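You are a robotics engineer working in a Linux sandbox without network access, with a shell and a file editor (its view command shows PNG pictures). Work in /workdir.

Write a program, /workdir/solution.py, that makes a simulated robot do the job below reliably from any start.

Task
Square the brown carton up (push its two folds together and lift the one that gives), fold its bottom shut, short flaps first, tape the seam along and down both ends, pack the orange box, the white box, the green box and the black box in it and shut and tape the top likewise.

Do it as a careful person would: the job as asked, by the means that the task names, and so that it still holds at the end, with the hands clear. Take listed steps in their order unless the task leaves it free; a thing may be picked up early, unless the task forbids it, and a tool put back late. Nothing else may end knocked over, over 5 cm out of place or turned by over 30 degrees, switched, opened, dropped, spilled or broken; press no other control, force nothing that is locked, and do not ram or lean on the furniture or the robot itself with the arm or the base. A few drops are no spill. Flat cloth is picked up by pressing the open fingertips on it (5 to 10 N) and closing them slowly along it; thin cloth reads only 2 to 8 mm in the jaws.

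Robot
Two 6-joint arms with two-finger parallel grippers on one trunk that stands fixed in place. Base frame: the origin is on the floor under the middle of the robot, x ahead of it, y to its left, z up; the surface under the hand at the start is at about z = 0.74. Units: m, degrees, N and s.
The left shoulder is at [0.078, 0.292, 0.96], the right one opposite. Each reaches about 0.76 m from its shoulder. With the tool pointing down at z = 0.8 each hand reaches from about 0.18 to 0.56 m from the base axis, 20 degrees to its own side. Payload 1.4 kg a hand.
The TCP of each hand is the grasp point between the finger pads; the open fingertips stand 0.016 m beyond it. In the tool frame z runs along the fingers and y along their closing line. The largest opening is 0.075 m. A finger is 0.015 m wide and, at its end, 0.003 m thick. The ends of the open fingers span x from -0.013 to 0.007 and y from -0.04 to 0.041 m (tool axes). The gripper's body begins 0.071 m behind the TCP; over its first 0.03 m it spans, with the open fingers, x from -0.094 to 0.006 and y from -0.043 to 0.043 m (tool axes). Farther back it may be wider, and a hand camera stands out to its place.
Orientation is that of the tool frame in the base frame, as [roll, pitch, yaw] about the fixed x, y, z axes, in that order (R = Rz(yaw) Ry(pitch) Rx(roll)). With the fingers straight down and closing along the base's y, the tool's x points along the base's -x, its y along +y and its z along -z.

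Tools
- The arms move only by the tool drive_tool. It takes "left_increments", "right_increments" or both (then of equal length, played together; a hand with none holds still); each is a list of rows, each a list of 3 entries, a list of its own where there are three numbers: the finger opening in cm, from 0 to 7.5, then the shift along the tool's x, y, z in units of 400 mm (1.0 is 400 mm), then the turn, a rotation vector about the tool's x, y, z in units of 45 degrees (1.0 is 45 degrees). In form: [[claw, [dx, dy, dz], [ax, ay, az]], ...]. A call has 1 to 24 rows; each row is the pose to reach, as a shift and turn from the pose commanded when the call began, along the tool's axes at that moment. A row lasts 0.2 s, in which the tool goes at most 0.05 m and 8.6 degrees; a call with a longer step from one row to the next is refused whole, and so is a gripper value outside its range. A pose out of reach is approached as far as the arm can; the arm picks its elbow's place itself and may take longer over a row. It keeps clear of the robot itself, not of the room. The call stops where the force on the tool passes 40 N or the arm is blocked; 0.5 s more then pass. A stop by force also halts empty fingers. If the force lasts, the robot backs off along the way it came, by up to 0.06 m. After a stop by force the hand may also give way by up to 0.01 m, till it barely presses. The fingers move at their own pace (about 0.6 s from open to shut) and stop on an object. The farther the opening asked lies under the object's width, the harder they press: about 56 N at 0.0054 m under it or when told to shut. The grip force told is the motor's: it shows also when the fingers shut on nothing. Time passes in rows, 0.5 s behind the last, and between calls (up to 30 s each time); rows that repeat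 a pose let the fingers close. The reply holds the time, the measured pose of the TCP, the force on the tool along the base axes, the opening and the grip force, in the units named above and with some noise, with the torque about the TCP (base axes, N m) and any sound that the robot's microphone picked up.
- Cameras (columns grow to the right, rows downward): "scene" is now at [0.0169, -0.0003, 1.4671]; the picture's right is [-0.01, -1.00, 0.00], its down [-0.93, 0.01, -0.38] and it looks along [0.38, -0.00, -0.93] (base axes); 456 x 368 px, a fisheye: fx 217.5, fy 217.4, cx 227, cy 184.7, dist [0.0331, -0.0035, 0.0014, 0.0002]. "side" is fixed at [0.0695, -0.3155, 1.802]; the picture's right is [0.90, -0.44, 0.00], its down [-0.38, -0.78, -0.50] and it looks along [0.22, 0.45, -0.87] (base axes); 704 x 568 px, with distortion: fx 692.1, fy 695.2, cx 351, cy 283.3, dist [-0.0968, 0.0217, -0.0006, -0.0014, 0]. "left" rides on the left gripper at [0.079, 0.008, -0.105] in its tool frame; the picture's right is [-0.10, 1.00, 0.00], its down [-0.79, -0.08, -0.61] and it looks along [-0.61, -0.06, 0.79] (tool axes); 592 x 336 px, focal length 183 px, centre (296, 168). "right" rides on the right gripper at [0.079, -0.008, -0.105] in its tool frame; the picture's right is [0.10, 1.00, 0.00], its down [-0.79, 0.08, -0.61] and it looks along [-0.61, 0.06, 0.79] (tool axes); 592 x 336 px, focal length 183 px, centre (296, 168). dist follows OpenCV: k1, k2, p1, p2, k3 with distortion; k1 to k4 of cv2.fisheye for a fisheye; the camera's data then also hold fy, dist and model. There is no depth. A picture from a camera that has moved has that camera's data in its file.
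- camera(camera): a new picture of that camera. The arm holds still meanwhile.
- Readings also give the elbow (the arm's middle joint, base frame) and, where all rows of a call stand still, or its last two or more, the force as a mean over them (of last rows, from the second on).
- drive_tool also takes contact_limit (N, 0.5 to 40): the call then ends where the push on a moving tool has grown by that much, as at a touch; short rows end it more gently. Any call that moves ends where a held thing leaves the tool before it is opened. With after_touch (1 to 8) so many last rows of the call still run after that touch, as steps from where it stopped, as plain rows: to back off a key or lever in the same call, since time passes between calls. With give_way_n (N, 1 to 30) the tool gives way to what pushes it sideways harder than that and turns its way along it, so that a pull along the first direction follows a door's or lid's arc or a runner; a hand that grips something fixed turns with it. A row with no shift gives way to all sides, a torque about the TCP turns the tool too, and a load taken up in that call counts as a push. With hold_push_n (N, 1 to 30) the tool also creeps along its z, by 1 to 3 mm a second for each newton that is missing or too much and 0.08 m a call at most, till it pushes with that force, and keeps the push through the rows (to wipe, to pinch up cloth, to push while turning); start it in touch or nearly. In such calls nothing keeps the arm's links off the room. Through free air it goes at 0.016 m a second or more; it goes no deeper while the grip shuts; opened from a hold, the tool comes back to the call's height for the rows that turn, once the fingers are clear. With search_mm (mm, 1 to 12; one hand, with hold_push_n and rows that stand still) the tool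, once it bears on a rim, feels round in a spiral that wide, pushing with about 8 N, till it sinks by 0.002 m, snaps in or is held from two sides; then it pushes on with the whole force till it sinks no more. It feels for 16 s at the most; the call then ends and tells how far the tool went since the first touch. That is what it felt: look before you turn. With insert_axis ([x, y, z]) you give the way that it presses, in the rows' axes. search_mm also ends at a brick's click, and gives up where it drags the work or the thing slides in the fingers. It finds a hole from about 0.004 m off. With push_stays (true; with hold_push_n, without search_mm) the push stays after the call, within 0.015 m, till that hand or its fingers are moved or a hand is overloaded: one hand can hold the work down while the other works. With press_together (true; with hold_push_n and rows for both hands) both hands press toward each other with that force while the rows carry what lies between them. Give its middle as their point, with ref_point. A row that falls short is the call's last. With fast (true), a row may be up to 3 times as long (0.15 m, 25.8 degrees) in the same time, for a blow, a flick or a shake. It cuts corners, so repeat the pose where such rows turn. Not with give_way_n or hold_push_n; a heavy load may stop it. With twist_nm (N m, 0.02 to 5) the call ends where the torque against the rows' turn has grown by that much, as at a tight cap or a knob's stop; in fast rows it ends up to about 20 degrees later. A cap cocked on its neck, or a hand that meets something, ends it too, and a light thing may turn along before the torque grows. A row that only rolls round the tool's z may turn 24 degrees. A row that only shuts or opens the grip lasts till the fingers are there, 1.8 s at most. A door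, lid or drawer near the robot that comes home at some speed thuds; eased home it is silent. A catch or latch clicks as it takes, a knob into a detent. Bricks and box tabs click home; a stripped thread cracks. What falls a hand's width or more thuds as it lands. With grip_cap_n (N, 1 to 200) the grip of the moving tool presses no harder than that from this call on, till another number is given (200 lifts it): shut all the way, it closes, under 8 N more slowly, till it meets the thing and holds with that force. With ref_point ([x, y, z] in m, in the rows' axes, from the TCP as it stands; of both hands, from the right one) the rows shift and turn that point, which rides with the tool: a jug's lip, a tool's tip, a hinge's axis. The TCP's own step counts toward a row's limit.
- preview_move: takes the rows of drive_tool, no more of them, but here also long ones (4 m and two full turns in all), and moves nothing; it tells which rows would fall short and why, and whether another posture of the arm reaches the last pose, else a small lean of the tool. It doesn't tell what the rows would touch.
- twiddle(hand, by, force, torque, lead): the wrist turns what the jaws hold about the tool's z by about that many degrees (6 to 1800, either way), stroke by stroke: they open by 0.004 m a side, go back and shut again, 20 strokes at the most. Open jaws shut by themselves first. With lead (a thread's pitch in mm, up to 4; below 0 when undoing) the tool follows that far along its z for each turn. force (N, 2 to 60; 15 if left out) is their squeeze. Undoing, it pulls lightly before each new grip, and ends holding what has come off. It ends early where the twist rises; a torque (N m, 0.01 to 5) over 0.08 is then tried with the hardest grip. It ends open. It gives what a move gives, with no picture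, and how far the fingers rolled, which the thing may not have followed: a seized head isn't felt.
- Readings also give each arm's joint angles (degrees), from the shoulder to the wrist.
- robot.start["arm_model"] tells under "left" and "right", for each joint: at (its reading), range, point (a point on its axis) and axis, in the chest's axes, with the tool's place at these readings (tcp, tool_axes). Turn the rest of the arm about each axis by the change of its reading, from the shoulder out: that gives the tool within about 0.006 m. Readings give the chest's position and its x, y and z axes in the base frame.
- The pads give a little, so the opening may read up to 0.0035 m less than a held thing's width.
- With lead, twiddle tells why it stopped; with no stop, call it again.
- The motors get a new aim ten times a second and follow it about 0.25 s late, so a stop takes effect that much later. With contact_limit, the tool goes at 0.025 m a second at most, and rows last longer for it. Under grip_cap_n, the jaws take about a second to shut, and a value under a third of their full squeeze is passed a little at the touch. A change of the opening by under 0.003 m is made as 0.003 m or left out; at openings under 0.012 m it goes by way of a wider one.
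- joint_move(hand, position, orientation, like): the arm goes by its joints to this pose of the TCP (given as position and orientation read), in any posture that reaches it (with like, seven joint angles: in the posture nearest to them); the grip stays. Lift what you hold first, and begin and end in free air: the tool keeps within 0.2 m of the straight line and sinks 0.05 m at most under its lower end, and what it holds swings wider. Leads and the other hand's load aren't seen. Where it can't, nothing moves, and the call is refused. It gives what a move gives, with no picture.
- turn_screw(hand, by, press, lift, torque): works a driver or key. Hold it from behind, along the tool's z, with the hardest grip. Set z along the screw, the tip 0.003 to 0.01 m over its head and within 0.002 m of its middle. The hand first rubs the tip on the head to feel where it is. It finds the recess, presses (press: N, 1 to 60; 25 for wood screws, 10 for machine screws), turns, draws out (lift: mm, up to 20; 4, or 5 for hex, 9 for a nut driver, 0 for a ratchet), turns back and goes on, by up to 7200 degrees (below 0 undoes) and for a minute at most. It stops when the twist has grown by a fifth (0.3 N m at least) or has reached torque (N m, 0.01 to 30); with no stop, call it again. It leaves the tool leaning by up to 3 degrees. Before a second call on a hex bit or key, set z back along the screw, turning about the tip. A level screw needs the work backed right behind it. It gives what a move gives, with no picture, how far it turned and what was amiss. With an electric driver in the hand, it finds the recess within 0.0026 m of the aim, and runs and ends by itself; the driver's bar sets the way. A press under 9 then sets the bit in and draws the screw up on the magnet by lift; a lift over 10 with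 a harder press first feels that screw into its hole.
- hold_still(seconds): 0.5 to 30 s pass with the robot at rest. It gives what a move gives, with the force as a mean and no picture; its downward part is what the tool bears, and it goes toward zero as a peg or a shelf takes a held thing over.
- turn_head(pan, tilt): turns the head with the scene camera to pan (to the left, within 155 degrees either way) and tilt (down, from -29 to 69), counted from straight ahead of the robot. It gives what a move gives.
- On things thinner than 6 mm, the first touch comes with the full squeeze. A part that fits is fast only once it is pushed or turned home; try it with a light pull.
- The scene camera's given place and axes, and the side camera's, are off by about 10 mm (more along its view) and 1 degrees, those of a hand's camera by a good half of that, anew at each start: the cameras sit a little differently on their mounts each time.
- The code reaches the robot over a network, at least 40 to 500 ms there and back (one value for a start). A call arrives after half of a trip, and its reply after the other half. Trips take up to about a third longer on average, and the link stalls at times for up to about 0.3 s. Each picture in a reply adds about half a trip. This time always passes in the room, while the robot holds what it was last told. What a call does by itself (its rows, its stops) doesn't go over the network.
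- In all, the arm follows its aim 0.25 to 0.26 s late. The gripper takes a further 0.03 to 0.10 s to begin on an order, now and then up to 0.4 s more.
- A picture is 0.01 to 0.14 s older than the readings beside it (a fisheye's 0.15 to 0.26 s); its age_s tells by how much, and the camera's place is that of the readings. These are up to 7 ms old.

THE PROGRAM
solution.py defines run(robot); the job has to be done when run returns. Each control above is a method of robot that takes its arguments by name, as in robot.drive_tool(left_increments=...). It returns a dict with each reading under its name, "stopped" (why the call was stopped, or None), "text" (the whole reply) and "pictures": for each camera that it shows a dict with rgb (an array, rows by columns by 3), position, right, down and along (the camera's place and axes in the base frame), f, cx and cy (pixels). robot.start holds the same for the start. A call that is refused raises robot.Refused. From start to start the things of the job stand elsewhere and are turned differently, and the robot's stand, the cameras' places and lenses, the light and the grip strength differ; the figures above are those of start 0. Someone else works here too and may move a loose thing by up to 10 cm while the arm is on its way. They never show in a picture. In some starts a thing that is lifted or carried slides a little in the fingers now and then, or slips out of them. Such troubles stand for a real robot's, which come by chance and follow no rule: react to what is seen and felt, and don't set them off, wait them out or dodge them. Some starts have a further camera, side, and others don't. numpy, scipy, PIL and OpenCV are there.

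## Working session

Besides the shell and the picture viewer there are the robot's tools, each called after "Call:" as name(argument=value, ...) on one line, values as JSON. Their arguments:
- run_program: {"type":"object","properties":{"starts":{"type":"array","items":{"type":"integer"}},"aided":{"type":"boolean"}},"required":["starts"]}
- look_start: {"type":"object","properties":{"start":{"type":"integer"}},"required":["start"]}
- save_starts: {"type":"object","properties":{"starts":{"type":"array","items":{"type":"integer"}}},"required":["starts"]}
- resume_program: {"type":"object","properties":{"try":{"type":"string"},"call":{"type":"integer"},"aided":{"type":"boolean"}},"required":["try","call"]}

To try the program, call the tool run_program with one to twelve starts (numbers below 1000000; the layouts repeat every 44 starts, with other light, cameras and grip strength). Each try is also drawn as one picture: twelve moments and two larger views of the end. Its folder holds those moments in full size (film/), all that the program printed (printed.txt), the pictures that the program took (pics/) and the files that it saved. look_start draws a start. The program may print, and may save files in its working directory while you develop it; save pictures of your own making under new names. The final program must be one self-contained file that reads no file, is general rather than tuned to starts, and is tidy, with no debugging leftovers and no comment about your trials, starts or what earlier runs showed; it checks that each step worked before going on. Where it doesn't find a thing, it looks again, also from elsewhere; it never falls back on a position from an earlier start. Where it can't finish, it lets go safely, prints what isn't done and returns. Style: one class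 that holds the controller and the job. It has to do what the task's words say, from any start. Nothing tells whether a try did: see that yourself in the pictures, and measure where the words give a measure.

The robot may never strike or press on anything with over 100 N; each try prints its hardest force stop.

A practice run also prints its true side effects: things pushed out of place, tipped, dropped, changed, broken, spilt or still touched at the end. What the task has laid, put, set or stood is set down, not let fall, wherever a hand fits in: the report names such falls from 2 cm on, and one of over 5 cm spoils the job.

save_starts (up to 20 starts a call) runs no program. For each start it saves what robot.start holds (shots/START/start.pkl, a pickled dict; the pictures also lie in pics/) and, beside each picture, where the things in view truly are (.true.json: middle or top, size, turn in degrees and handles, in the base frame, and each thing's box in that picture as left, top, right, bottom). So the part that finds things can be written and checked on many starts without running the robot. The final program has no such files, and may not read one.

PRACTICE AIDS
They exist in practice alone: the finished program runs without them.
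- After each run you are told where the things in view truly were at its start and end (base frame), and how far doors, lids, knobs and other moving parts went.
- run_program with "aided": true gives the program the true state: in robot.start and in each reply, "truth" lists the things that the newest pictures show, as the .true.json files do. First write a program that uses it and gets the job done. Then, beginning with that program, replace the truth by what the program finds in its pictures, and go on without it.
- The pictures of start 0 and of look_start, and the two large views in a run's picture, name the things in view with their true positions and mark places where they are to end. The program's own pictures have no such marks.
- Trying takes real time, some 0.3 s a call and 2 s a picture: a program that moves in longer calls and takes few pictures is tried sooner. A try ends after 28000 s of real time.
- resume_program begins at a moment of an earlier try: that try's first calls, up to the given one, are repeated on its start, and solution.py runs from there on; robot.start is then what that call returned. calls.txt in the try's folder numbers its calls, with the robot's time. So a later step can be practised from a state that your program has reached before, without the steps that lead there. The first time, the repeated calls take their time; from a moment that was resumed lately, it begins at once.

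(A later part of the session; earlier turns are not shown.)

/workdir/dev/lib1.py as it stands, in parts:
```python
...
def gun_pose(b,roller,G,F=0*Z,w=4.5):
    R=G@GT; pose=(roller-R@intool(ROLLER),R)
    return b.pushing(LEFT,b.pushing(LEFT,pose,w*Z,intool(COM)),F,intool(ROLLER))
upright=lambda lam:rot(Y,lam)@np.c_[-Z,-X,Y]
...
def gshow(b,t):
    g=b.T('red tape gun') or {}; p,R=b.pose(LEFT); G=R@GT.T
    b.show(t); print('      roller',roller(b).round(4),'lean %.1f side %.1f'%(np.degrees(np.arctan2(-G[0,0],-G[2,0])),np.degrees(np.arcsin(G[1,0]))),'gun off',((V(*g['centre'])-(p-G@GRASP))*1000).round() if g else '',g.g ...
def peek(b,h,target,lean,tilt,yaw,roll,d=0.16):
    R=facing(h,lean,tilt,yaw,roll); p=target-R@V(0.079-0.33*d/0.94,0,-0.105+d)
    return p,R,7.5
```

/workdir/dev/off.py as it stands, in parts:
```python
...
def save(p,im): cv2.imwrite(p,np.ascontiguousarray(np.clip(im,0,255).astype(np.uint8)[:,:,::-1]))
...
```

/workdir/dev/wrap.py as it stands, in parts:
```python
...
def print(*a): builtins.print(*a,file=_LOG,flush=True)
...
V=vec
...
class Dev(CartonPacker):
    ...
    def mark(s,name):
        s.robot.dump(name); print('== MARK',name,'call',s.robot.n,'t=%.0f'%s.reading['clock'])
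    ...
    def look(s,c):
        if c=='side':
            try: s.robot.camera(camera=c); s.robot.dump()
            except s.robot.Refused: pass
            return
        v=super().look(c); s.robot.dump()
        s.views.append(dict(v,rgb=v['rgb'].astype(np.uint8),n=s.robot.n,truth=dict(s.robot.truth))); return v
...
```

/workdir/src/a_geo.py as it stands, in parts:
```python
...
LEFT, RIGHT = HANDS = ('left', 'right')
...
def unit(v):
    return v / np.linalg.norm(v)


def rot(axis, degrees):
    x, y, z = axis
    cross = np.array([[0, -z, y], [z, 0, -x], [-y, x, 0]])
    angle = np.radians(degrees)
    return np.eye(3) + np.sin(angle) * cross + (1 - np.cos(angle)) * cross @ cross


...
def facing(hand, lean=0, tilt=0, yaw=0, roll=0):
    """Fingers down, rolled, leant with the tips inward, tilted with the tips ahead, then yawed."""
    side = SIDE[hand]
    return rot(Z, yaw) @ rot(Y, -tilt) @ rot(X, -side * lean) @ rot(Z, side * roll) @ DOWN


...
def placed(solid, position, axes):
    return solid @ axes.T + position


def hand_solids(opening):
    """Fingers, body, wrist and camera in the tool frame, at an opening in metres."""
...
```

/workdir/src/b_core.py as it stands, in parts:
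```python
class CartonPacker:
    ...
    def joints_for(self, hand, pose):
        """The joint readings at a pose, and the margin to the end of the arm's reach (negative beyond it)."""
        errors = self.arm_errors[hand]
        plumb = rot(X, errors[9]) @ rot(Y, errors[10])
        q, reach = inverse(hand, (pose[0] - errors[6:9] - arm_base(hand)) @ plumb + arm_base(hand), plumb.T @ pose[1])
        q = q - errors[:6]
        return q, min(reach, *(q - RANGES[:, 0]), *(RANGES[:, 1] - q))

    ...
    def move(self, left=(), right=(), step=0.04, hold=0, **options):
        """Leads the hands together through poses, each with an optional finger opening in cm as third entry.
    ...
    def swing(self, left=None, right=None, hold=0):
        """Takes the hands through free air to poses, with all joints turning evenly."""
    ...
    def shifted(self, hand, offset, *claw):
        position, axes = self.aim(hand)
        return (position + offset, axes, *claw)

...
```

```bash
cd /workdir; cat src/b_core.py src/c_calib.py src/z_end.py dev/wrap.py dev/mk2.sh dev/lib1.py dev/off.py dev/dry.py dev/last.sh
```

```text
class CartonPacker:
    """The controller and the job."""

    PARKED = vec(-65, -10, 105, 70, 90, 0)
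    REST_POSTURE = vec(0, 20, 100, 60, 90, 0)
    FINGER_ENDS = vec((0.004, -0.04, 0.015), (0.004, 0.04, 0.015))

    def __init__(self, robot):
        self.robot = robot
        self.reading = robot.start
        self.arm_errors = {hand: np.zeros(11) for hand in HANDS}
        self.mount_errors = {camera: np.zeros(6) for camera in (*HANDS, 'scene')}
        self.command = {hand: self.read_pose(hand) for hand in HANDS}
        self.claw = {hand: OPEN for hand in HANDS}

    # ---- Readings and motion. Poses are true ones: the arms' errors are taken out on the way. ----

    def read_pose(self, hand):
        return (np.array(self.reading[hand + '_position'], float),
                Rotation.from_euler('xyz', self.reading[hand + '_orientation'], degrees=True).as_matrix())

    def read_joints(self, hand):
        return inverse(hand, *self.read_pose(hand))[0]

    def true_pose(self, hand, q):
        return arm_with_errors(hand, q, self.arm_errors[hand])

    def pose(self, hand):
        return self.true_pose(hand, self.read_joints(hand))

    def aim(self, hand):
        """The pose that a hand was last told to take."""
        return self.true_pose(hand, inverse(hand, *self.command[hand])[0])

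    def tip(self, hand):
        position, axes = self.pose(hand)
        return position + axes @ TIP

    def force(self, hand):
        return np.array(self.reading.get(hand + '_mean force', self.reading[hand + '_contact_force']), float)

    def opening(self, hand):
        return self.reading[hand + '_grip_width']

    def joints_for(self, hand, pose):
        """The joint readings at a pose, and the margin to the end of the arm's reach (negative beyond it)."""
        errors = self.arm_errors[hand]
        plumb = rot(X, errors[9]) @ rot(Y, errors[10])
        q, reach = inverse(hand, (pose[0] - errors[6:9] - arm_base(hand)) @ plumb + arm_base(hand), plumb.T @ pose[1])
        q = q - errors[:6]
        return q, min(reach, *(q - RANGES[:, 0]), *(RANGES[:, 1] - q))

    def pushing(self, hand, pose, force, point=TIP):
        """The aim that leaves the soft arm at a pose while it exerts a force at a point of the tool."""
        def place(q):
            position, axes = self.true_pose(hand, q)
            return position + axes @ point
        q = self.joints_for(hand, pose)[0]
        torques = [(place(q + 0.01 * e) - place(q)) @ force / np.radians(0.01) for e in np.eye(6)]
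        return self.true_pose(hand, q + YIELD * torques)

    def move(self, left=(), right=(), step=0.04, hold=0, **options):
        """Leads the hands together through poses, each with an optional finger opening in cm as third entry.

        A row covers at most step metres; hold repeats the last row. Returns why the robot stopped, if it did.
        """
        ways = {hand: way if isinstance(way, list) else [way] for hand, way in zip(HANDS, (left, right)) if way}
        here = {hand: self.aim(hand) for hand in ways}
        rows = {hand: [] for hand in ways}
        for i in range(max(map(len, ways.values()))):
            goals = {hand: way[min(i, len(way) - 1)] for hand, way in ways.items()}
            turns = {hand: turn_between(here[hand][1], goals[hand][1]) for hand in ways}
            count = int(max(max(np.linalg.norm(goals[hand][0] - here[hand][0]) / step,
                                np.linalg.norm(turns[hand]) / 7.5) for hand in ways) - 1e-3) + 1
            for hand, (position, _, *claw) in goals.items():
                self.claw[hand] = claw[0] if claw else self.claw[hand]
                for share in np.arange(1, count + 1) / count:
                    pose = (here[hand][0] + (position - here[hand][0]) * share,
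                            here[hand][1] @ turned(turns[hand] * share))
                    rows[hand].append((self.joints_for(hand, pose)[0], self.claw[hand]))
                here[hand] = goals[hand]
        return self.play({hand: rows[hand] + rows[hand][-1:] * hold for hand in rows}, **options)

    def swing(self, left=None, right=None, hold=0):
        """Takes the hands through free air to poses, with all joints turning evenly."""
        goals = {hand: self.joints_for(hand, goal)[0] for hand, goal in zip(HANDS, (left, right)) if goal}
        starts = {hand: inverse(hand, *self.command[hand])[0] for hand in goals}
        shares = [0.5 - 0.5 * np.cos(angle) for angle in np.linspace(0, np.pi, 7)[1:]]
        for hand, goal in zip(HANDS, (left, right)):
            if goal and len(goal) > 2:
                self.claw[hand] = goal[2]
        rows = {hand: [(starts[hand] + (goals[hand] - starts[hand]) * share, self.claw[hand])
                       for share in shares + [1] * hold] for hand in goals}
        if self.play(rows):
            raise Failure('an arm met something on its way')

    def play(self, rows, **options):
        """Drives rows of (joint readings, finger opening), with rows put in between where a step is too long."""
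        here = {hand: inverse(hand, *self.command[hand])[0] for hand in rows}
        poses = {hand: [] for hand in rows}
        for row in zip(*rows.values()):
            goals = {hand: np.clip(q, RANGES[:, 0] + 1, RANGES[:, 1] - 1) for hand, (q, _) in zip(rows, row)}
            for count in itertools.count(1):
                parts = {hand: [forward(hand, q) for q in np.linspace(here[hand], goals[hand], count + 1)]
                         for hand in rows}
                if all(np.linalg.norm(b[0] - a[0]) < 0.048 and np.linalg.norm(turn_between(a[1], b[1])) < 8.4
                       for part in parts.values() for a, b in zip(part, part[1:])):
                    break
            for hand, (_, claw) in zip(rows, row):
                poses[hand] += [(*pose, claw) for pose in parts[hand][1:]]
            here = goals
        for first in range(0, max(map(len, poses.values())), 24):
            increments = {}
            for hand in rows:
                origin, axes = self.command[hand]
                increments[hand + '_increments'] = [
                    [float(claw), list((position - origin) @ axes / 0.4), list(turn_between(axes, goal) / 45)]
                    for position, goal, claw in poses[hand][first:first + 24]]
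                self.command[hand] = poses[hand][first:first + 24][-1][:2]
            self.reading = self.robot.drive_tool(**increments, **options)
            if self.reading['stopped'] or any('short' in key for key in self.reading):
                self.command.update({hand: self.read_pose(hand) for hand in rows})
            if self.reading['stopped']:
                return self.reading['stopped']
        return None

    def settle(self, left=None, right=None, tolerance=0.0012, tries=3):
        """Brings the hands to poses in free air, making up for what the joints' friction leaves short."""
        goals = {hand: goal for hand, goal in zip(HANDS, (left, right)) if goal}
        self.move(hold=1, **goals)
        for _ in range(tries):
            rows = {}
            for hand, goal in goals.items():
                if np.linalg.norm(self.pose(hand)[0] - goal[0]) > tolerance:
                    short = self.joints_for(hand, goal)[0] - self.read_joints(hand)
                    rows[hand] = [(inverse(hand, *self.command[hand])[0] + 0.8 * short, self.claw[hand])] * 2
            if rows:
                self.play(rows)

    def shifted(self, hand, offset, *claw):
        position, axes = self.aim(hand)
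        return (position + offset, axes, *claw)

    def grip(self, hand, claw, rows=4, **options):
        self.move(**{hand: self.shifted(hand, 0 * Z, claw)}, hold=rows - 1, **options)

    def wait(self, seconds):
        self.reading = self.robot.hold_still(seconds=seconds)

    def park(self, *hands):
        """Swings hands out to the sides, where they hide nothing from the head."""
        self.swing(**{hand: self.true_pose(hand, self.PARKED) for hand in hands})

    # ---- Pictures ----

    def robot_solids(self, camera):
        """The parts of the robot that can hide something from a camera."""
        solids = [block((0.1, y, 0.86), (0.16, y + 0.1, 0.9)) for y in np.arange(-0.4, 0.35, 0.1)]
        for hand in HANDS:
            parts = [placed(solid, *self.pose(hand)) for solid in hand_solids(self.opening(hand))]
            joints = [block(point - 0.038, point + 0.038) for point in links(hand, self.read_joints(hand))[0][:4]]
            solids += parts[:3] if hand == camera else parts + [np.r_[a, b] for a, b in zip(joints, joints[1:])]
        return solids

    def corrected(self, view, arm_errors, mount_errors):
        """A view with its camera moved from where it was reported to where the errors put it."""
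        position, axes = view['reported']
        if view['camera'] in HANDS:
            read, read_axes = forward(view['camera'], view['joints'])
            true, true_axes = arm_with_errors(view['camera'], view['joints'], arm_errors)
            position, axes = true + true_axes @ read_axes.T @ (position - read), true_axes @ read_axes.T @ axes
        return dict(view, position=position + axes @ mount_errors[:3], axes=axes @ turned(mount_errors[3:]))

    def look(self, camera):
        """A new picture, with its camera's true pose and the mask of what the robot doesn't hide."""
        view = dict(self.robot.camera(camera=camera)['pictures'][camera], camera=camera)
        axes = Rotation.from_matrix(np.c_[view['right'], view['down'], view['along']]).as_matrix()
        view.update(rgb=view['rgb'].astype(np.float32), reported=(np.array(view['position'], float), axes),
                    joints=self.read_joints(camera) if camera in HANDS else None)
        view = self.corrected(view, self.arm_errors.get(camera), self.mount_errors[camera])
        view['clear'] = 255 - cv2.dilate(shadow(view, self.robot_solids(camera)), np.ones((9, 9), np.uint8))
        return view

    # ---- Calibration on the flat carton ----

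    def find_flat(self, view):
        """The flat carton's (x, y, yaw) in a picture from the head, or None."""
        rgb, clear, places = top_view(view, TABLE + 0.01)
        votes = np.where(is_colour(rgb, 'brown'), 1.0, -1.0) * clear
        guess, score = best_rectangle(votes, places, (0.222, 0.32), range(-48, 49, 3))
        if score < 0.45:
            return None
        return fit_outline(lambda x: (flat_solids(*x), [view]), guess, (0.02, 0.02, 5), 'brown', (6, 3, 2))[0]

    def survey(self, hand, centre):
        """Pictures of a spot from one hand, in postures that differ in every joint."""
        views = []
        heading = bearing(centre - arm_base(hand))
        for lean, tilt, roll in ((30, 25, 40), (30, 25, -45), (10, 36, -60), (0, 14, 0), (-12, 25, -20),
                                 (0, 30, 70), (15, 38, 20)):
            axes = facing(hand, lean, tilt, heading, roll)
            position = centre + 0.02 * axes[:, 0]
            pose = position + axes[:, 2] * (0.94 - position[2]) / axes[2, 2], axes
            near_trunk = any(corner[0] < 0.12 and abs(corner[1]) < 0.12
                             for solid in hand_solids(0.075) for corner in placed(solid, *pose))
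            if self.joints_for(hand, pose)[1] > 2 and not near_trunk:
                self.swing(hold=3, **{hand: pose})
                views.append(self.look(hand))
        self.park(hand)
        return views

    def fingertips(self, view, mount_errors):
        """Where the ends of the open fingers should be in a picture from their hand."""
        ends = placed(self.FINGER_ENDS, *forward(view['camera'], view['joints']))
        return project(self.corrected(view, np.zeros(11), mount_errors), ends)

    def find_fingertips(self, views):
        """Where one hand's pictures show the ends of its open fingers, which are dark in all of them."""
        brightest = np.max([view['rgb'].max(-1) for view in views], axis=0)
        found = []
        for column, row in self.fingertips(views[0], np.zeros(6)):
            columns, rows = np.meshgrid(np.arange(-22, 22, 0.25) + column, np.arange(-20, 30, 0.25) + row)
            patch = sample(brightest, np.dstack([columns, rows]))
            dark = patch < (np.percentile(patch, 3) + np.percentile(patch, 65)) / 2
            labels = cv2.connectedComponents(dark.astype(np.uint8))[1]
            finger = labels == np.bincount(labels[dark]).argmax()
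            end = np.argsort(rows[finger], kind='stable')[:200]
            found.append((columns[finger][end].mean(), rows[finger][end].mean()))
        return np.array(found)

    def fit_errors(self, views, flat):
        """Finds the errors of both arms and all cameras from pictures of the flat carton; tells if they fit."""
        own = {hand: [view for view in views if view['camera'] == hand] for hand in HANDS}
        tips = {hand: self.find_fingertips(own[hand]) for hand in HANDS}

        def unpack(x):
            arms, mounts = {}, {'scene': x[3:9]}
            for hand, part in zip(HANDS, np.split(x[9:], 2)):
                # An arm's errors are known to cancel, more or less, at the tool in its resting posture.
                arms[hand], mounts[hand] = part[:11].copy(), part[11:]
                arms[hand][6:9] += (forward(hand, self.REST_POSTURE)[0] + part[6:9]
                                    - arm_with_errors(hand, self.REST_POSTURE, part)[0])
            return arms, mounts

        def build(x):
            arms, mounts = unpack(x)
            return flat_solids(*x[:3]), [self.corrected(v, arms.get(v['camera']), mounts[v['camera']]) for v in views]

        def tip_misses(x):
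            return np.ravel([self.fingertips(own[hand][0], unpack(x)[1][hand]) - tips[hand] for hand in HANDS]) / 0.6

        camera_spread = (0.004, 0.004, 0.008, 0.6, 0.6, 0.6)
        arm_spread = (0.6, 0.6, 0.6, 5, 1.5, 1.5, 0.005, 0.005, 0.005, 1, 1, *camera_spread)
        spread = (0.02, 0.02, 2, *np.multiply(camera_spread, 2), *arm_spread, *arm_spread)
        x, counts = fit_outline(build, np.r_[flat, np.zeros(40)], spread, 'brown', (30, 16, 8, 4, 2.5, 2), tip_misses)
        self.arm_errors, self.mount_errors = unpack(x)
        return x, counts


def run(robot):
    CartonPacker(robot).run()
# ---- dev wrapper ----
import builtins,pickle,base64,json,time,traceback
np.set_printoptions(precision=4,suppress=True,linewidth=220)
_LOG=open('log.txt','w')
def print(*a): builtins.print(*a,file=_LOG,flush=True)
RESUME=pickle.loads(base64.b64decode(RESUME_B64)) if RESUME_B64 else None
V=vec
class Proxy:
    def __init__(p,robot):
        p.robot=robot; p.n=RESUME['n'] if RESUME else 0; p.f=open('states.pkl','wb'); p.Refused=robot.Refused; p.start=robot.start
        p.truth={}; p.note(robot.start); p.owner=None; p.j=open('calls.jsonl','w')
        if 'left_position' not in p.start: p.start=robot.hold_still(seconds=0.5); p.n+=1; p.note(p.start)
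    def note(p,r):
        if r.get('truth'): p.truth={t['name']:t for t in r['truth']}
    def dump(p,step=None):
        pickle.dump({'n':p.n,'step':step,'vars':{k:v for k,v in vars(p.owner).items() if k not in('robot','reading','views')}},p.f); p.f.flush()
    def __getattr__(p,name):
        def call(**kw):
            p.n+=1
            r=getattr(p.robot,name)(**kw); p.note(r)
            p.j.write(json.dumps({'n':p.n,'name':name,'r':{k:v for k,v in r.items() if k not in('pictures','text')}},default=str)+'\n'); p.j.flush()
            if r.get('stopped'): print('#%d STOPPED'%p.n,r['stopped'][:150])
            for k in r:
                if 'short' in k or 'sound' in k: print('#%d'%p.n,k,str(r[k])[:150])
            return r
        return call
class Dev(CartonPacker):
    def __init__(s,robot):
        super().__init__(Proxy(robot)); s.robot.owner=s; s.views=[]
        if RESUME: vars(s).update(RESUME['vars'])
    def T(s,name): return s.robot.truth.get(name)
    def mark(s,name):
        s.robot.dump(name); print('== MARK',name,'call',s.robot.n,'t=%.0f'%s.reading['clock'])
    def play(s,rows,**kw):
        for h in rows:
            bad=min(min(*(q-RANGES[:,0]),*(RANGES[:,1]-q)) for q,c in rows[h])
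            if bad<0: print('!! joint limit',h,round(bad,1),[q.round() for q,c in rows[h] if min(*(q-RANGES[:,0]),*(RANGES[:,1]-q))==bad][0])
        r=super().play(rows,**kw); s.robot.dump(); return r
    def look(s,c):
        if c=='side':
            try: s.robot.camera(camera=c); s.robot.dump()
            except s.robot.Refused: pass
            return
        v=super().look(c); s.robot.dump()
        s.views.append(dict(v,rgb=v['rgb'].astype(np.uint8),n=s.robot.n,truth=dict(s.robot.truth))); return v
    def show(s,t='',hands=HANDS):
        c=s.T('brown carton') or {}
        print('#%d'%s.robot.n,t,*[f"{h[0]}{s.tip(h).round(3)} F{s.force(h).round(1)}" for h in hands],' '.join(sorted(f"{x['name'][13:].replace(' flap','').replace(' bottom','B').replace(' top','T')}={x['now']:.0f}" for x in s.robot.truth.values() if 'now' in x and abs(x['now'])>2 and 'left wall' not in x['name'] and 'back wall' not in x['name'])),c.get('centre',''),c.get('yaw',''),c.get('tilt',''))
def run(robot):
    b=Dev(robot)
    try: main(b)
    except BaseException: print(traceback.format_exc())
    finally:
        b.robot.dump('end'); pickle.dump(b.views,open('views.pkl','wb'))
#!/bin/bash
# usage: mk2.sh [run call|mark] < body (defines main(b))
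cd /workdir
python3 - "$@" > /tmp/res.py <<'P'
import sys,pickle,base64,glob
b=''
if len(sys.argv)>2:
    d=glob.glob(f'/workdir/runs/{int(sys.argv[1]):03d}_*')[0]; f=open(d+'/states.pkl','rb'); got=None
    try:
        while True:
            x=pickle.load(f)
            if str(x['n'])==sys.argv[2] or x['step']==sys.argv[2]: got=x
    except EOFError: pass
    assert got; b=base64.b64encode(pickle.dumps(got)).decode(); print('resume',d.split('/')[-1],'call',got['n'],file=sys.stderr)
print('RESUME_B64=%r'%b)
P
cat /tmp/res.py src/[a-y]_*.py dev/wrap.py - > solution.py
python3 -m py_compile solution.py
def true_carton(b):
    l=V(*b.T('brown carton back wall')['centre']); r=V(*b.T('brown carton')['centre'])
    return (l+r)/2
ROLLER=V(0.1415,-0.0505,0.003); GRASP=V(-0.05,-0.017,-0.002); COM=V(0.03,0,0); BETA=27
GT=rot(Y,-BETA)@DOWN   # tool axes in the gun frame
def intool(p): return (p-GRASP)@GT
def gun_pose(b,roller,G,F=0*Z,w=4.5):
    R=G@GT; pose=(roller-R@intool(ROLLER),R)
    return b.pushing(LEFT,b.pushing(LEFT,pose,w*Z,intool(COM)),F,intool(ROLLER))
upright=lambda lam:rot(Y,lam)@np.c_[-Z,-X,Y]
def roller(b):
    p,R=b.pose(LEFT); return p+R@intool(ROLLER)
def gshow(b,t):
    g=b.T('red tape gun') or {}; p,R=b.pose(LEFT); G=R@GT.T
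    b.show(t); print('      roller',roller(b).round(4),'lean %.1f side %.1f'%(np.degrees(np.arctan2(-G[0,0],-G[2,0])),np.degrees(np.arcsin(G[1,0]))),'gun off',((V(*g['centre'])-(p-G@GRASP))*1000).round() if g else '',g.get('yaw'),g.get('tilt'),[ (k,v) for k,v in b.robot.truth.items() if 'tape' in k and 'gun' not in k])
def peek(b,h,target,lean,tilt,yaw,roll,d=0.16):
    R=facing(h,lean,tilt,yaw,roll); p=target-R@V(0.079-0.33*d/0.94,0,-0.105+d)
    return p,R,7.5
# offline: exec the sources
import glob,pickle,sys,json
sys.path.insert(0,'/workdir/dev')
exec(''.join(open(f).read() for f in sorted(glob.glob('/workdir/src/[a-y]_*.py'))))
np.set_printoptions(precision=4,suppress=True,linewidth=220)
from tr import truth,flat_true
def save(p,im): cv2.imwrite(p,np.ascontiguousarray(np.clip(im,0,255).astype(np.uint8)[:,:,::-1]))
class Fake:
    def __init__(s,st): s.start=pickle.load(open(f'/workdir/shots/{st}/start.pkl','rb'))
    def camera(s,camera): return s.start
def rundir(n): return glob.glob('/workdir/runs/'+('%03d_start%d'%n if isinstance(n,tuple) else f'{int(n):03d}_*'))[0]
def views(n):
    vs=pickle.load(open(rundir(n)+'/views.pkl','rb'))
    for v in vs: v['rgb']=v['rgb'].astype(np.float32)
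    return vs
def state(n,call=None):
    f=open(rundir(n)+'/states.pkl','rb'); got=None
    try:
        while True:
            x=pickle.load(f)
            if call is None or x['n']==call or x['step']==call: got=x
    except EOFError: pass
    b=CartonPacker(Fake(int(rundir(n).split('start')[1])%44)); vars(b).update(got['vars']); return b
def draw(view,solids,k=2,colour=None,reach=3):
    im=view['rgb'].copy(); im[view['clear']==0]=im[view['clear']==0]*0.6+(60,0,60)
    im=cv2.resize(im,None,fx=k,fy=k,interpolation=cv2.INTER_CUBIC)
    if solids:
        w,n=outline(view,solids); px=project(view,w@np.concatenate(solids))
        off=find_edges(view,px,n,colour,reach) if colour and len(px) else np.zeros(len(px))
        for p,o in zip(px,off):
            cv2.circle(im,tuple(np.rint(((p+0.5)*k-0.5)*8).astype(int)),8,(255,255,0) if abs(o)<1.2 else (255,0,0),-1,shift=3)
    return im
def tile(ims,c):
    h=max(i.shape[0] for i in ims); w=max(i.shape[1] for i in ims); r=-(-len(ims)//c); W=np.zeros((r*h,c*w,3),np.float32)
    for k,i in enumerate(ims): W[k//c*h:k//c*h+i.shape[0],k%c*w:k%c*w+i.shape[1]]=i
    return W
def remask(b,v):
    if v['camera'] in HANDS:
        h=v['camera']; sol=[block((0.1, y, 0.86), (0.16, y + 0.1, 0.9)) for y in np.arange(-0.4, 0.35, 0.1)]+[placed(s,*forward(h,v['joints'])) for s in hand_solids(0.075)[:3]]
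    else: sol=[block((0.1, y, 0.86), (0.16, y + 0.1, 0.9)) for y in np.arange(-0.4, 0.35, 0.1)]
    v['clear']=v['clear']&(255-cv2.dilate(shadow(v,sol),np.ones((9,9),np.uint8)))
# dry run of solution.py on a kinematic mock; usage: dry.py [run call] (truth from that run)
import sys,os,pickle,json,glob,tempfile
src=open('/workdir/solution.py').read(); os.chdir(tempfile.mkdtemp()); exec(src)
start=pickle.load(open('/workdir/shots/26/start.pkl','rb')); T=[]
if len(sys.argv)>2:
    for l in open(glob.glob(f'/workdir/runs/{int(sys.argv[1]):03d}_*')[0]+'/calls.jsonl'):
        d=json.loads(l)
        if d.get('n',0)<=int(sys.argv[2]) or not T: T=d['r'].get('truth',T)
class Mock:
    Refused=KeyError
    def __init__(m):
        m.P=dict(RESUME['vars']['command']) if RESUME else {h:(np.array(start[h+'_position']),Rotation.from_euler('xyz',start[h+'_orientation'],degrees=True).as_matrix()) for h in HANDS}
        m.w={h:0.03 for h in HANDS}; m.t=0; m.start=m.r()
    def r(m):
        d=dict(start,truth=T,stopped=None,clock=m.t)
        for h in HANDS: d.update({h+'_position':m.P[h][0],h+'_orientation':Rotation.from_matrix(m.P[h][1]).as_euler('xyz',degrees=True),h+'_grip_width':m.w[h],h+'_contact_force':[0,0,0]})
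        return d
    def drive_tool(m,**kw):
        for h in HANDS:
            rows=kw.get(h+'_increments')
            if rows:
                p,R=m.P[h]; m.P[h]=(p+R@np.array(rows[-1][1])*0.4,R@turned(np.array(rows[-1][2])*45)); m.w[h]=rows[-1][0]/100; n=len(rows)
        m.t+=0.5+0.2*n; return m.r()
    def __getattr__(m,n): return lambda **kw:m.r()
run(Mock())
L=open('log.txt').read(); i=L.find('Traceback')
builtins.print('\n'.join(l for l in L.split('\n') if l.startswith(('!!','== '))),L[i:] if i>=0 else 'dry ok')
#!/bin/bash
cd /workdir/runs; cd $(ls -d [0-8]* | tail -1); pwd; cut -c1-${1:-260} log.txt; tail -5 printed.txt; ls pics | grep png | grep -v ^000 | tail -${2:-12} | tr '\n' ' '; tail -1 calls.txt
```

```bash
cd /workdir; for r in 037 038 039 040; do echo "=== $r"; awk '/^def main/{f=1} f' runs/${r}_start26/solution.py | sed '/^def run/,$d'; done; cat runs/040_start26/log.txt | cut -c1-200 | tail -30
```

```text
=== 037
def main(b):
    b.look('side'); c=true_carton(b); b.c=c; top=0.8995
    R=facing(RIGHT,0,45,42); x0=c[0]+0.05
    def H(z,f,claw): return b.pushing(RIGHT,tip_at(V(x0,c[1],z),R),-f*Z)+(claw,)
    b.swing(left=(V(0.34,0.31,0.95),facing(LEFT,0,BETA),6),right=H(0.97,0,7.5))
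    b.settle(right=H(0.945,0,7.5)); b.show('pre')
    b.move(right=[H(0.933,2,7.5),H(0.922,7,7),H(0.912,11,6.4),H(0.905,13,5.8)],step=0.008,hold=1); b.show('hold'); b.look('side')
    g=dict(centre=(0.409,0.329,0.769),yaw=10); G=rot(Z,g['yaw']); gc=V(*g['centre']); b.gun=(gc,G); p=gc+G@GRASP; R=G@GT
    b.move(left=(p-0.05*R[:,2],R)); b.settle(left=(p,R)); b.grip(LEFT,0); gshow(b,'grasp'); print(b.opening(LEFT))
    b.move(left=[gun_pose(b,gc+G@ROLLER+dz*Z,G) for dz in (0.01,0.05,0.15)],step=0.02,hold=1); gshow(b,'lift'); b.look('side')
    b.swing(left=gun_pose(b,V(0.25,0.27,0.96),upright(-5))); b.look('side'); gshow(b,'up')
    b.move(left=gun_pose(b,V(c[0]-0.135,c[1],0.93),upright(-5)),hold=2); b.look('side'); b.look('scene'); b.look('left'); gshow(b,'ready'); b.mark('ready')
=== 038
def main(b):
    c=b.c; top=0.8995; xw=c[0]-0.099; G=upright(-5)
    P=lambda x,z,F=0*Z:gun_pose(b,V(x,c[1],z),G,F)
    b.move(left=P(xw-0.03,0.862)); b.settle(left=P(xw-0.018,0.862)); print(roller(b))
    for f in (2,4):
        b.move(left=P(xw-0.012,0.862,f*X),step=0.005,hold=2); b.look('side'); gshow(b,('wall',f))
    for z in (0.88,0.897):
        b.move(left=P(xw-0.012,z,4*X),step=0.005,hold=1); b.look('side'); gshow(b,('up',z))
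    b.mark('edge')
    b.move(left=[P(xw-0.012*np.cos(a),top+0.012*np.sin(a),4*np.cos(a)*X-8*np.sin(a)*Z) for a in np.radians([0,30,60,90])],step=0.004,hold=1); b.look('side'); gshow(b,'over')
    for x in (0.025,0.05):
        b.move(left=P(xw+x,top+0.012,-10*Z),step=0.006,hold=1); b.look('side'); gshow(b,('top',x))
    b.look('scene'); b.mark('started')
=== 039
def main(b):
    c=b.c; top=0.8995; xw=c[0]-0.099; G=upright(-5)
    P=lambda x,z,F=0*Z:gun_pose(b,V(x,c[1],z),G,F)
    R=facing(RIGHT,0,45,42); x0=c[0]+0.05
    b.move(right=[tip_at(V(x0,c[1],0.905),R),tip_at(V(x0,c[1]-0.01,0.95),R),tip_at(V(x0,c[1]-0.12,0.97),R)],step=0.02); b.look('side'); gshow(b,'released')
    b.swing(right=peek(b,RIGHT,V(xw+0.01,c[1],0.89),0,55,75,0,0.22),hold=2); b.look('right')
    b.move(left=P(xw+0.10,top+0.012,-10*Z+3*X),step=0.008,hold=1); b.look('side'); b.look('right'); gshow(b,'top')
    b.mark('mid')
=== 040
def main(b):
    c=b.c; top=0.8995; xw=c[0]-0.099; xe=c[0]+0.097; G=upright(-5)
    P=lambda x,z,F=0*Z,lam=-5:gun_pose(b,V(x,c[1]-0.004,z),upright(lam),F)
    b.move(left=P(xw+0.14,top+0.012,-10*Z+2*X),step=0.008)
    R=facing(RIGHT,35,20); p=V(xw+0.03,c[1]-0.052,top)
    b.swing(right=tip_at(p+0.035*Z-0.01*Y,R)+(0,)); b.settle(right=tip_at(p+0.008*Z,R)); b.move(right=b.pushing(RIGHT,tip_at(p+0.001*Z,R),-12*Z),step=0.008,hold=1); gshow(b,'held')
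    b.move(left=P(xe-0.012,top+0.012,-10*Z+2*X),step=0.008,hold=1); gshow(b,'far'); b.mark('far')
    b.move(left=[P(xe,top+0.012,-3*Z+2*X),P(xe+0.045,top+0.012,2*X)],step=0.008,hold=1); b.look('side'); gshow(b,'over')
    for a,r in ((25,0.05),(45,0.056),(55,0.062),(62,0.066)):
        t=np.radians(a); d=V(np.cos(t),0,-np.sin(t)); n=V(np.sin(t),0,np.cos(t)); q=r*d+0.012*n
        b.move(left=P(xe+q[0],top+q[2],3*d,0),step=0.008,hold=1); b.look('side'); gshow(b,('down',a))
    b.mark('cut')
#162 held l[0.357 0.103 1.086] F[-1.6  1.2  5.6] r[0.289 0.067 0.897] F[ 0.6 -2.2 17.3] backB=90 frontB=91 leftB=98 right wall=87 rightB=98 [0.359, 0.061, 0.851] 0.0 90
      roller [0.412  0.1273 0.9096] lean -6.9 side 1.9 gun off [ 2. -2.  0.] 15.0 88 []
#163 far l[0.408 0.108 1.073] F[ 1.7  0.  -1.8] r[0.289 0.068 0.897] F[-0.1 -2.2 16.3] backB=90 frontB=91 frontT=-2 leftB=98 right wall=87 rightB=98 [0.359, 0.062, 0.851] 0.0 90
      roller [0.468  0.1435 0.8998] lean -8.6 side 5.5 gun off [ 3. -2. -2.] 33.0 84 []
== MARK far call 163 t=350
#165 over l[0.461 0.103 1.09 ] F[-3.1 -0.4 -5.7] r[0.289 0.068 0.897] F[ 0.3 -2.  16.5] backB=90 frontB=91 frontT=-2 leftB=98 right wall=87 rightB=98 [0.359, 0.062, 0.851] 0.0 90
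      roller [0.5214 0.1235 0.9151] lean -8.7 side 0.9 gun off [ 2. -3. -4.] 11.0 88 []
#167 ('down', 25) l[0.483 0.103 1.071] F[-5.1 -1.4 -4.2] r[0.289 0.068 0.897] F[-0.8 -1.9 16.2] backB=90 frontB=91 frontT=-2 leftB=98 right wall=87 rightB=98 [0.359, 0.062, 0.851] 0.0 90
      roller [0.531  0.125  0.8921] lean -4.7 side 1.1 gun off [ 1. -3. -5.] 22.0 88 []
#169 ('down', 45) l[0.477 0.103 1.048] F[ 2.   0.  -3.2] r[0.289 0.068 0.897] F[-0.9 -2.2 16.5] backB=90 frontB=91 frontT=-2 leftB=98 right wall=87 rightB=98 [0.359, 0.062, 0.851] 0.0 90
      roller [0.52   0.1246 0.8676] lean -2.8 side 1.2 gun off [ 1. -2. -4.] 36.0 88 []
#171 ('down', 55) l[0.477 0.101 1.041] F[4.4 1.1 2. ] r[0.289 0.068 0.897] F[ 0.3 -1.2 14.9] backB=90 frontB=91 frontT=-2 leftB=98 right wall=87 rightB=98 [0.359, 0.062, 0.851] 0.0 90
      roller [0.5242 0.1177 0.8611] lean -4.3 side -0.5 gun off [ 2. -2. -4.] 1.0 90 []
#173 ('down', 62) l[0.475 0.101 1.04 ] F[5.2 1.6 4.8] r[0.289 0.068 0.897] F[ 0.8 -1.4 15.5] backB=90 frontB=91 frontT=-2 leftB=98 right wall=87 rightB=98 [0.359, 0.062, 0.851] 0.0 90
      roller [0.5255 0.1115 0.8612] lean -5.5 side -2.4 gun off [ 3. -1. -3.] -17.0 92 []
== MARK cut call 173 t=361
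```

```bash
cd /workdir; cp dev/lib1.py /tmp/lib.py; cat /tmp/lib.py - <<'E' | dev/mk2.sh 40 173
def main(b):
    c=b.c; top=0.8995; xw=c[0]-0.099; xe=c[0]+0.097
    P=lambda x,z,F=0*Z,lam=-5,y=0:gun_pose(b,V(x,c[1]-0.004+y,z),upright(lam),F)
    b.move(left=P(xe+0.06,top-0.01),step=0.008,hold=1); b.look('side'); gshow(b,'up1')
    b.move(left=P(xe+0.06,top+0.04),step=0.008,hold=1); b.look('side'); gshow(b,'up2')
    b.move(left=P(xe+0.0,top+0.07,y=0.08),step=0.015,hold=1); b.look('side'); gshow(b,'up3')
    b.move(right=b.shifted(RIGHT,0.06*Z-0.03*Y),step=0.02)
    b.swing(right=peek(b,RIGHT,V(xe+0.0,c[1],0.89),0,45,60,0,0.22),hold=2); b.look('right'); b.look('side'); b.look('scene'); b.mark('away')
E
python3 dev/dry.py 40 173
```

```text
!! joint limit left -20.5 [ -9.  25.  63. 108.  26.  71.]
== MARK away call 184 t=10 dry okresume 040_start26 call 173
```

Call:
resume_program(try="040_start26", call=173, aided=true)

```text
start 26: the program ran to its end; ended at 376 s after 11 calls; force stops 0; side effects: ct gun is still touched; picture: runs/041_start26/film.png
truly, at the start (base frame, m): orange box middle [0.62, -0.148, 0.757], turned 109.0 degrees; brown carton inside top [0.333, 0.078, 0.808], turned -89.0 degrees; white box middle [0.574, 0.067, 0.757], turned -93.0 degrees; green box middle [0.615, 0.157, 0.757], turned -96.0 degrees; black box middle [0.54, 0.18, 0.757], turned -93.0 degrees; brown carton back bottom flap middle [0.295, -0.052, 0.75], turned to 0.0 degrees (shut 90.0, open 0.0); brown carton back wall middle [0.374, -0.051, 0.75], turned to 178.0 degrees (shut 90.0, open 0.0); brown carton front bottom flap middle [0.294, 0.078, 0.742], turned to 0.0 degrees (shut 90.0, open 0.0); brown carton left bottom flap middle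 [0.298, 0.108, 0.748], turned to 0.0 degrees (shut 90.0, open 0.0); red tape gun middle [0.409, 0.329, 0.769], turned 10.0 degrees; brown carton back top flap middle [0.453, -0.051, 0.75], turned to 0.0 degrees (shut 90.0, open 0.0); brown carton left wall middle [0.373, 0.109, 0.748], turned to 2.0 degrees (shut 90.0, open 0.0); brown carton left top flap middle [0.447, 0.109, 0.748], turned to 0.0 degrees (shut 90.0, open 0.0); brown carton front top flap middle [0.452, 0.079, 0.742], turned to 0.0 degrees (shut 90.0, open 0.0); white guide roller middle [0.405, 0.485, 0.762], turned -90.0 degrees; roll hub middle [0.29, 0.505, 0.756], turned -90.0 degrees
truly, at the end (base frame, m): brown carton middle [0.361, 0.056, 0.851], turned -1.0 degrees; orange box middle [0.62, -0.148, 0.757], turned 109.0 degrees; brown carton inside top [0.362, 0.122, 0.891], turned -1.0 degrees; white box middle [0.574, 0.067, 0.757], turned -93.0 degrees; green box middle [0.615, 0.157, 0.757], turned -96.0 degrees; black box middle [0.54, 0.18, 0.757], turned -93.0 degrees; red tape gun middle [0.458, 0.206, 1.095], turned 8.0 degrees; brown carton front bottom flap middle [0.362, 0.089, 0.897], turned to 90.6 degrees (shut 90.0, open 0.0); brown carton right bottom flap middle [0.43, 0.122, 0.889], turned to 97.8 degrees (shut 90.0, open 0.0); brown carton back bottom flap middle [0.369, 0.156, 0.897], turned to 90.4 degrees (shut 90.0, open 0.0); brown carton right wall middle [0.462, 0.12, 0.851], turned to 87.1 degrees (shut 90.0, open 0.0); brown carton left bottom flap middle [0.302, 0.122, 0.889], turned to 97.6 degrees (shut 90.0, open 0.0); brown carton back wall middle [0.37, 0.189, 0.851], turned to 92.9 degrees (shut 90.0, open 0.0); brown carton left wall middle [0.269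, 0.125, 0.851], turned to 87.1 degrees (shut 90.0, open 0.0); brown carton front top flap middle [0.361, 0.056, 0.773], turned to 1.5 degrees (shut 90.0, open 0.0); brown carton left top flap middle [0.269, 0.125, 0.777], turned to 0.8 degrees (shut 90.0, open 0.0)
truly, parts that move: brown carton back bottom flap turns from 90 (shut) to 0 (open) degrees: 0 at the start, 0 to 90.6 on the way, 90.4 at the end; brown carton back wall turns from 90 (shut) to 0 (open) degrees: 178 at the start, 92.9 to 178 on the way, 92.9 at the end; brown carton front bottom flap turns from 90 (shut) to 0 (open) degrees: 0 at the start, 0 to 90.6 on the way, 90.6 at the end; brown carton left bottom flap turns from 90 (shut) to 0 (open) degrees: 0 at the start, 0 to 97.9 on the way, 97.6 at the end; brown carton back top flap turns from 90 (shut) to 0 (open) degrees: 0 at the start, 0 to 0 on the way, 0 at the end; brown carton left wall turns from 90 (shut) to 0 (open) degrees: 2 at the start, 2 to 87.1 on the way, 87.1 at the end; brown carton left top flap turns from 90 (shut) to 0 (open) degrees: 0 at the start, 0 to 0.9 on the way, 0.8 at the end; brown carton front top flap turns from 90 (shut) to 0 (open) degrees: 0 at the start, -2.2 to 1.5 on the way, 1.5 at the end
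```

```bash
cd /workdir; dev/last.sh; cat dev/mont.py | head -20; cd runs/041_start26/pics; python3 /workdir/dev/mont.py $(ls *side.png | tail -1) $(ls *right.png | tail -1) -k 2 -s 1.5
```

```text
/workdir/runs/041_start26
#175 up1 l[0.471 0.102 1.068] F[ 0.  -0.3 -5.6] r[0.289 0.068 0.897] F[-1.  -1.8 16. ] backB=90 frontB=91 frontT=-2 leftB=98 right wall=87 rightB=98 [0.359, 0.062, 0.851] 0.0 90
      roller [0.52   0.119  0.8888] lean -4.9 side -0.3 gun off [ 1. -1. -5.] 6.0 90 []
#177 up2 l[0.47  0.102 1.122] F[-4.2 -0.5 -6.1] r[0.289 0.068 0.897] F[-0.4 -1.9 15.1] backB=90 frontB=91 frontT=-2 leftB=98 right wall=87 rightB=98 [0.359, 0.062, 0.851] 0.0 90
      roller [0.5201 0.1194 0.9432] lean -5.4 side -0.3 gun off [ 3. -1. -4.] 5.0 90 []
!! joint limit left -20.5 [ -9.  25.  63. 108.  26.  71.]
#179 up3 l[0.454 0.189 1.143] F[ 1.5  0.3 -3.4] r[0.289 0.068 0.897] F[-0.1 -2.  16.2] backB=90 frontB=91 frontT=-2 leftB=98 right wall=87 rightB=98 [0.359, 0.062, 0.851] 0.0 90
      roller [0.5586 0.2153 0.991 ] lean -24.2 side 2.5 gun off [ 3. -0. -4.] 8.0 87 []
== MARK away call 184 t=374
223_side.png 225_side.png 227_side.png 229_side.png 233_right.png 234_side.png 235_scene.png 184 375.4 s camera
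import sys
from PIL import Image, ImageDraw
import os
def mont(files,out,cols=3,scale=1.0,crop=None):
    ims=[Image.open(f).convert('RGB') for f in files]
    if crop: ims=[i.crop(crop) for i in ims]
    ims=[i.resize((int(i.width*scale),int(i.height*scale)),Image.LANCZOS) for i in ims]
    w=max(i.width for i in ims);h=max(i.height for i in ims)
    rows=(len(ims)+cols-1)//cols
    W=Image.new('RGB',(w*min(cols,len(ims)),h*rows))
    for k,(i,f) in enumerate(zip(ims,files)):
        ImageDraw.Draw(i).text((4,4),os.path.basename(f),fill='yellow')
        W.paste(i,((k%cols)*w,(k//cols)*h))
    W.save(out)
if __name__=='__main__':
    import argparse
    a=argparse.ArgumentParser(); a.add_argument('f',nargs='+'); a.add_argument('-c',type=int,default=3); a.add_argument('-s',type=float,default=1); a.add_argument('-o',default='/workdir/v/a.png'); a.add_argument('-k',default=None)
    a=a.parse_args(); mont(a.f,a.o,a.c,a.s,tuple(map(int,a.k.split(','))) if a.k else None)Traceback (most recent call last):
  File "/workdir/dev/mont.py", line 18, in <module>
    a=a.parse_args(); mont(a.f,a.o,a.c,a.s,tuple(map(int,a.k.split(','))) if a.k else None)
                      ~~~~^^^^^^^^^^^^^^^^^^^^^^^^^^^^^^^^^^^^^^^^^^^^^^^^^^^^^^^^^^^^^^^^^
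  File "/workdir/dev/mont.py", line 6, in mont
    if crop: ims=[i.crop(crop) for i in ims]
                  ~~~~~~^^^^^^
    if box[2] < box[0]:
       ~~~^^^
IndexError: tuple index out of range
```

```bash
cd /workdir/runs/041_start26/pics; python3 /workdir/dev/mont.py 234_side.png 233_right.png -c 2 -s 1.2
```

```text
(no output)
```

View /workdir/v/a.png

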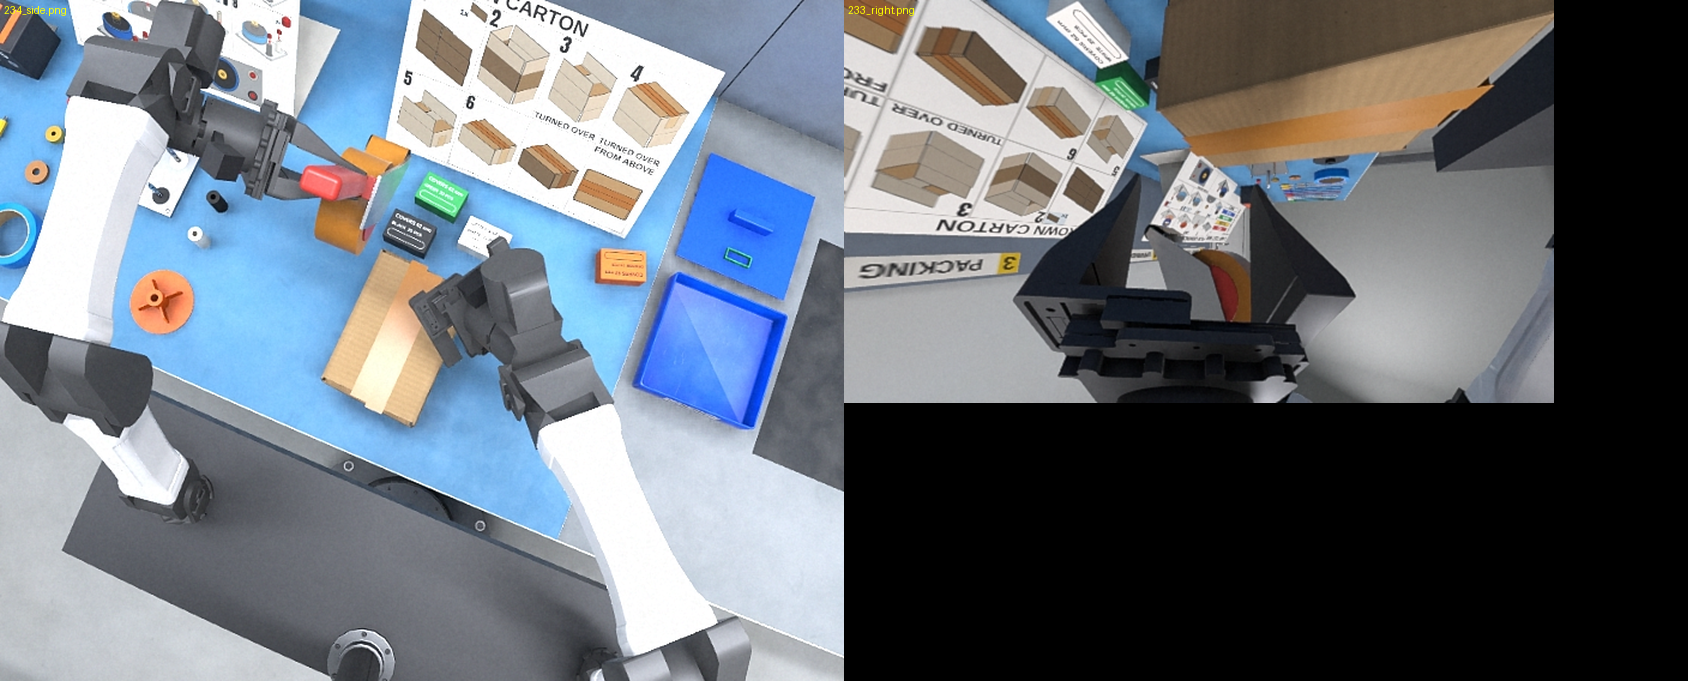

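```bash
cd /workdir/runs/041_start26/pics; python3 - <<'E'
from PIL import Image
a=Image.open('229_side.png').crop((240,100,440,370)).resize((700,945),Image.LANCZOS)
b=Image.open('235_scene.png'); print(b.size)
b=b.crop((110,90,290,300)).resize((810,945),Image.LANCZOS)
W=Image.new('RGB',(1510,945)); W.paste(a,(0,0)); W.paste(b,(700,0)); W.save('/workdir/v/a.png')
E
```

```text
(456, 368)
```

View /workdir/v/a.png

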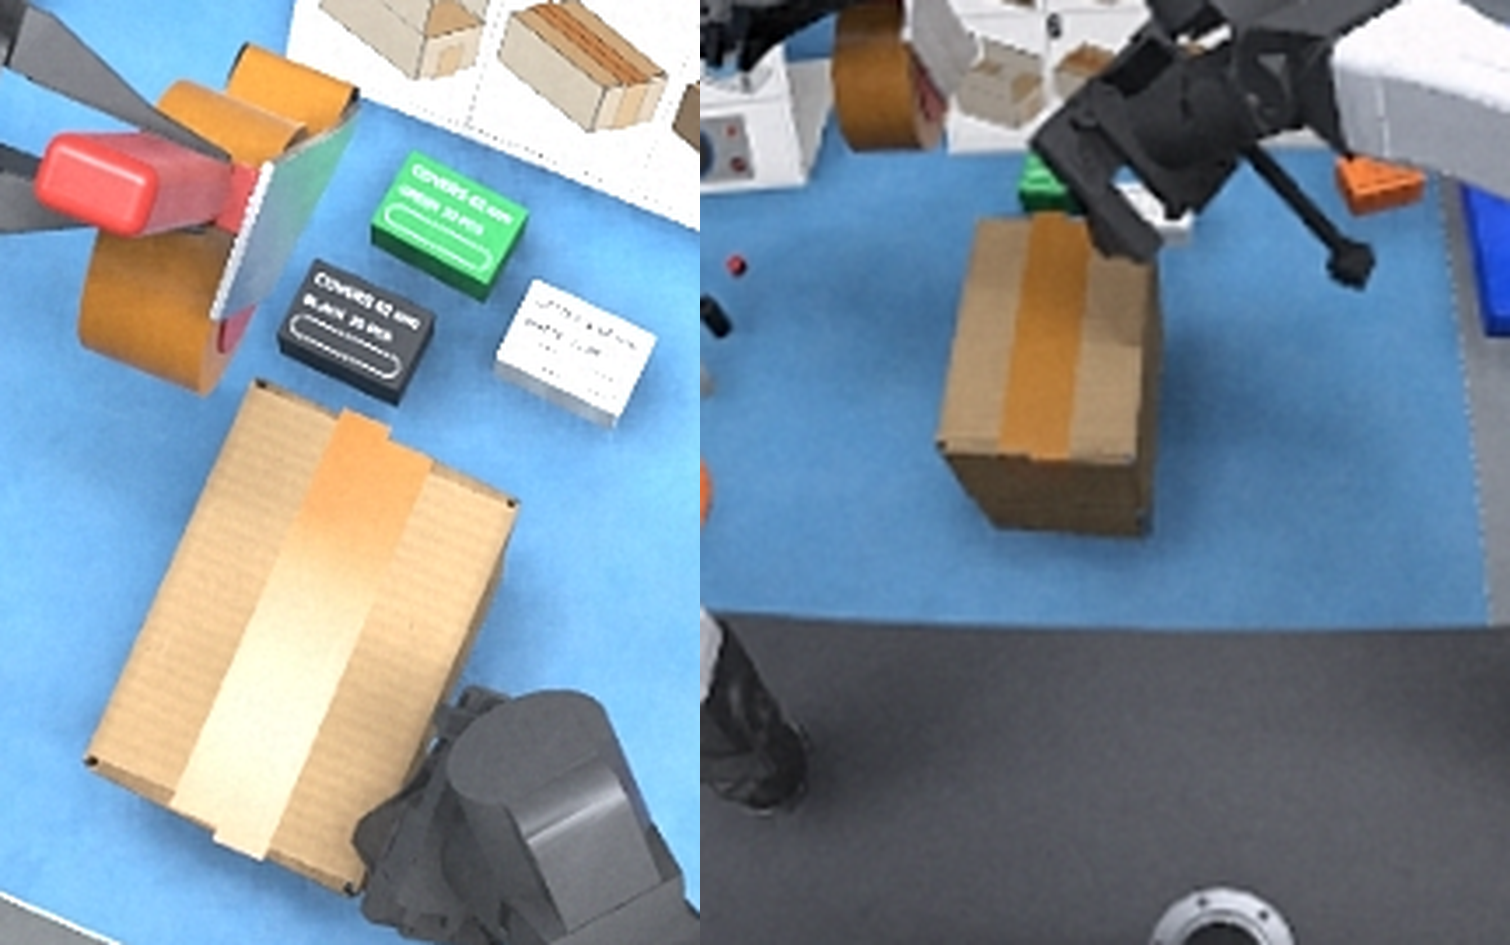

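```bash
cd /workdir; cat /tmp/lib.py - <<'E' | dev/mk2.sh 41 184
def look_at(b,h,cam,target,up):
    # pose with the camera at cam looking at target; camera's picture-down is towards -up
    C=np.c_[V(0,1,0),V(-0.79,0,-0.61),V(-0.61,0,0.79)]
    a=unit(target-cam); d=unit(-up+a*(a@up)); R=np.c_[np.cross(d,a),d,a]@C.T
    R=Rotation.from_matrix(R).as_matrix()
    return cam-R@V(0.079,0,-0.105),R,7.5
def main(b):
    c=b.c; top=0.8995; xw=c[0]-0.099; xe=c[0]+0.097
    b.move(right=b.shifted(RIGHT,0.03*Z-0.1*Y))
    for t,cam in ((V(xw,c[1],0.87),V(xw-0.09,c[1]-0.1,1.0)),(V(xe,c[1],0.87),V(xe+0.09,c[1]-0.12,1.0))):
        best=[]
        for a in range(0,360,10):
            p=look_at(b,RIGHT,cam,t,rot(unit(t-cam),a)@Z); S=np.concatenate([placed(s,*p[:2]) for s in hand_solids(0.075)])
            free=np.min(np.max(np.abs(S-V(c[0],c[1],0.82))-V(0.1,0.07,0.08),axis=1))
            ok=free>0.015 and S[:,2].min()>0.81 and not np.any((S[:,0]<0.17)&(S[:,2]<0.92)) and not np.any((S[:,0]<0.12)&(abs(S[:,1])<0.12))
            if ok: best.append((b.joints_for(RIGHT,p)[1],a,p))
        m,a,p=max(best,key=lambda x:x[0]); print('!!',m,a)
        b.swing(right=(V(0.33,-0.15,1.0),facing(RIGHT,20,20)))
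        b.swing(right=p,hold=2); b.look('right')
E
python3 dev/dry.py 41 184
```

```text
!! 55.12339887371727 230
!! -13.709165353878973 110
!! joint limit right -13.7 [  38.   33.   95.    9.   65. -132.] dry okresume 041_start26 call 184
```

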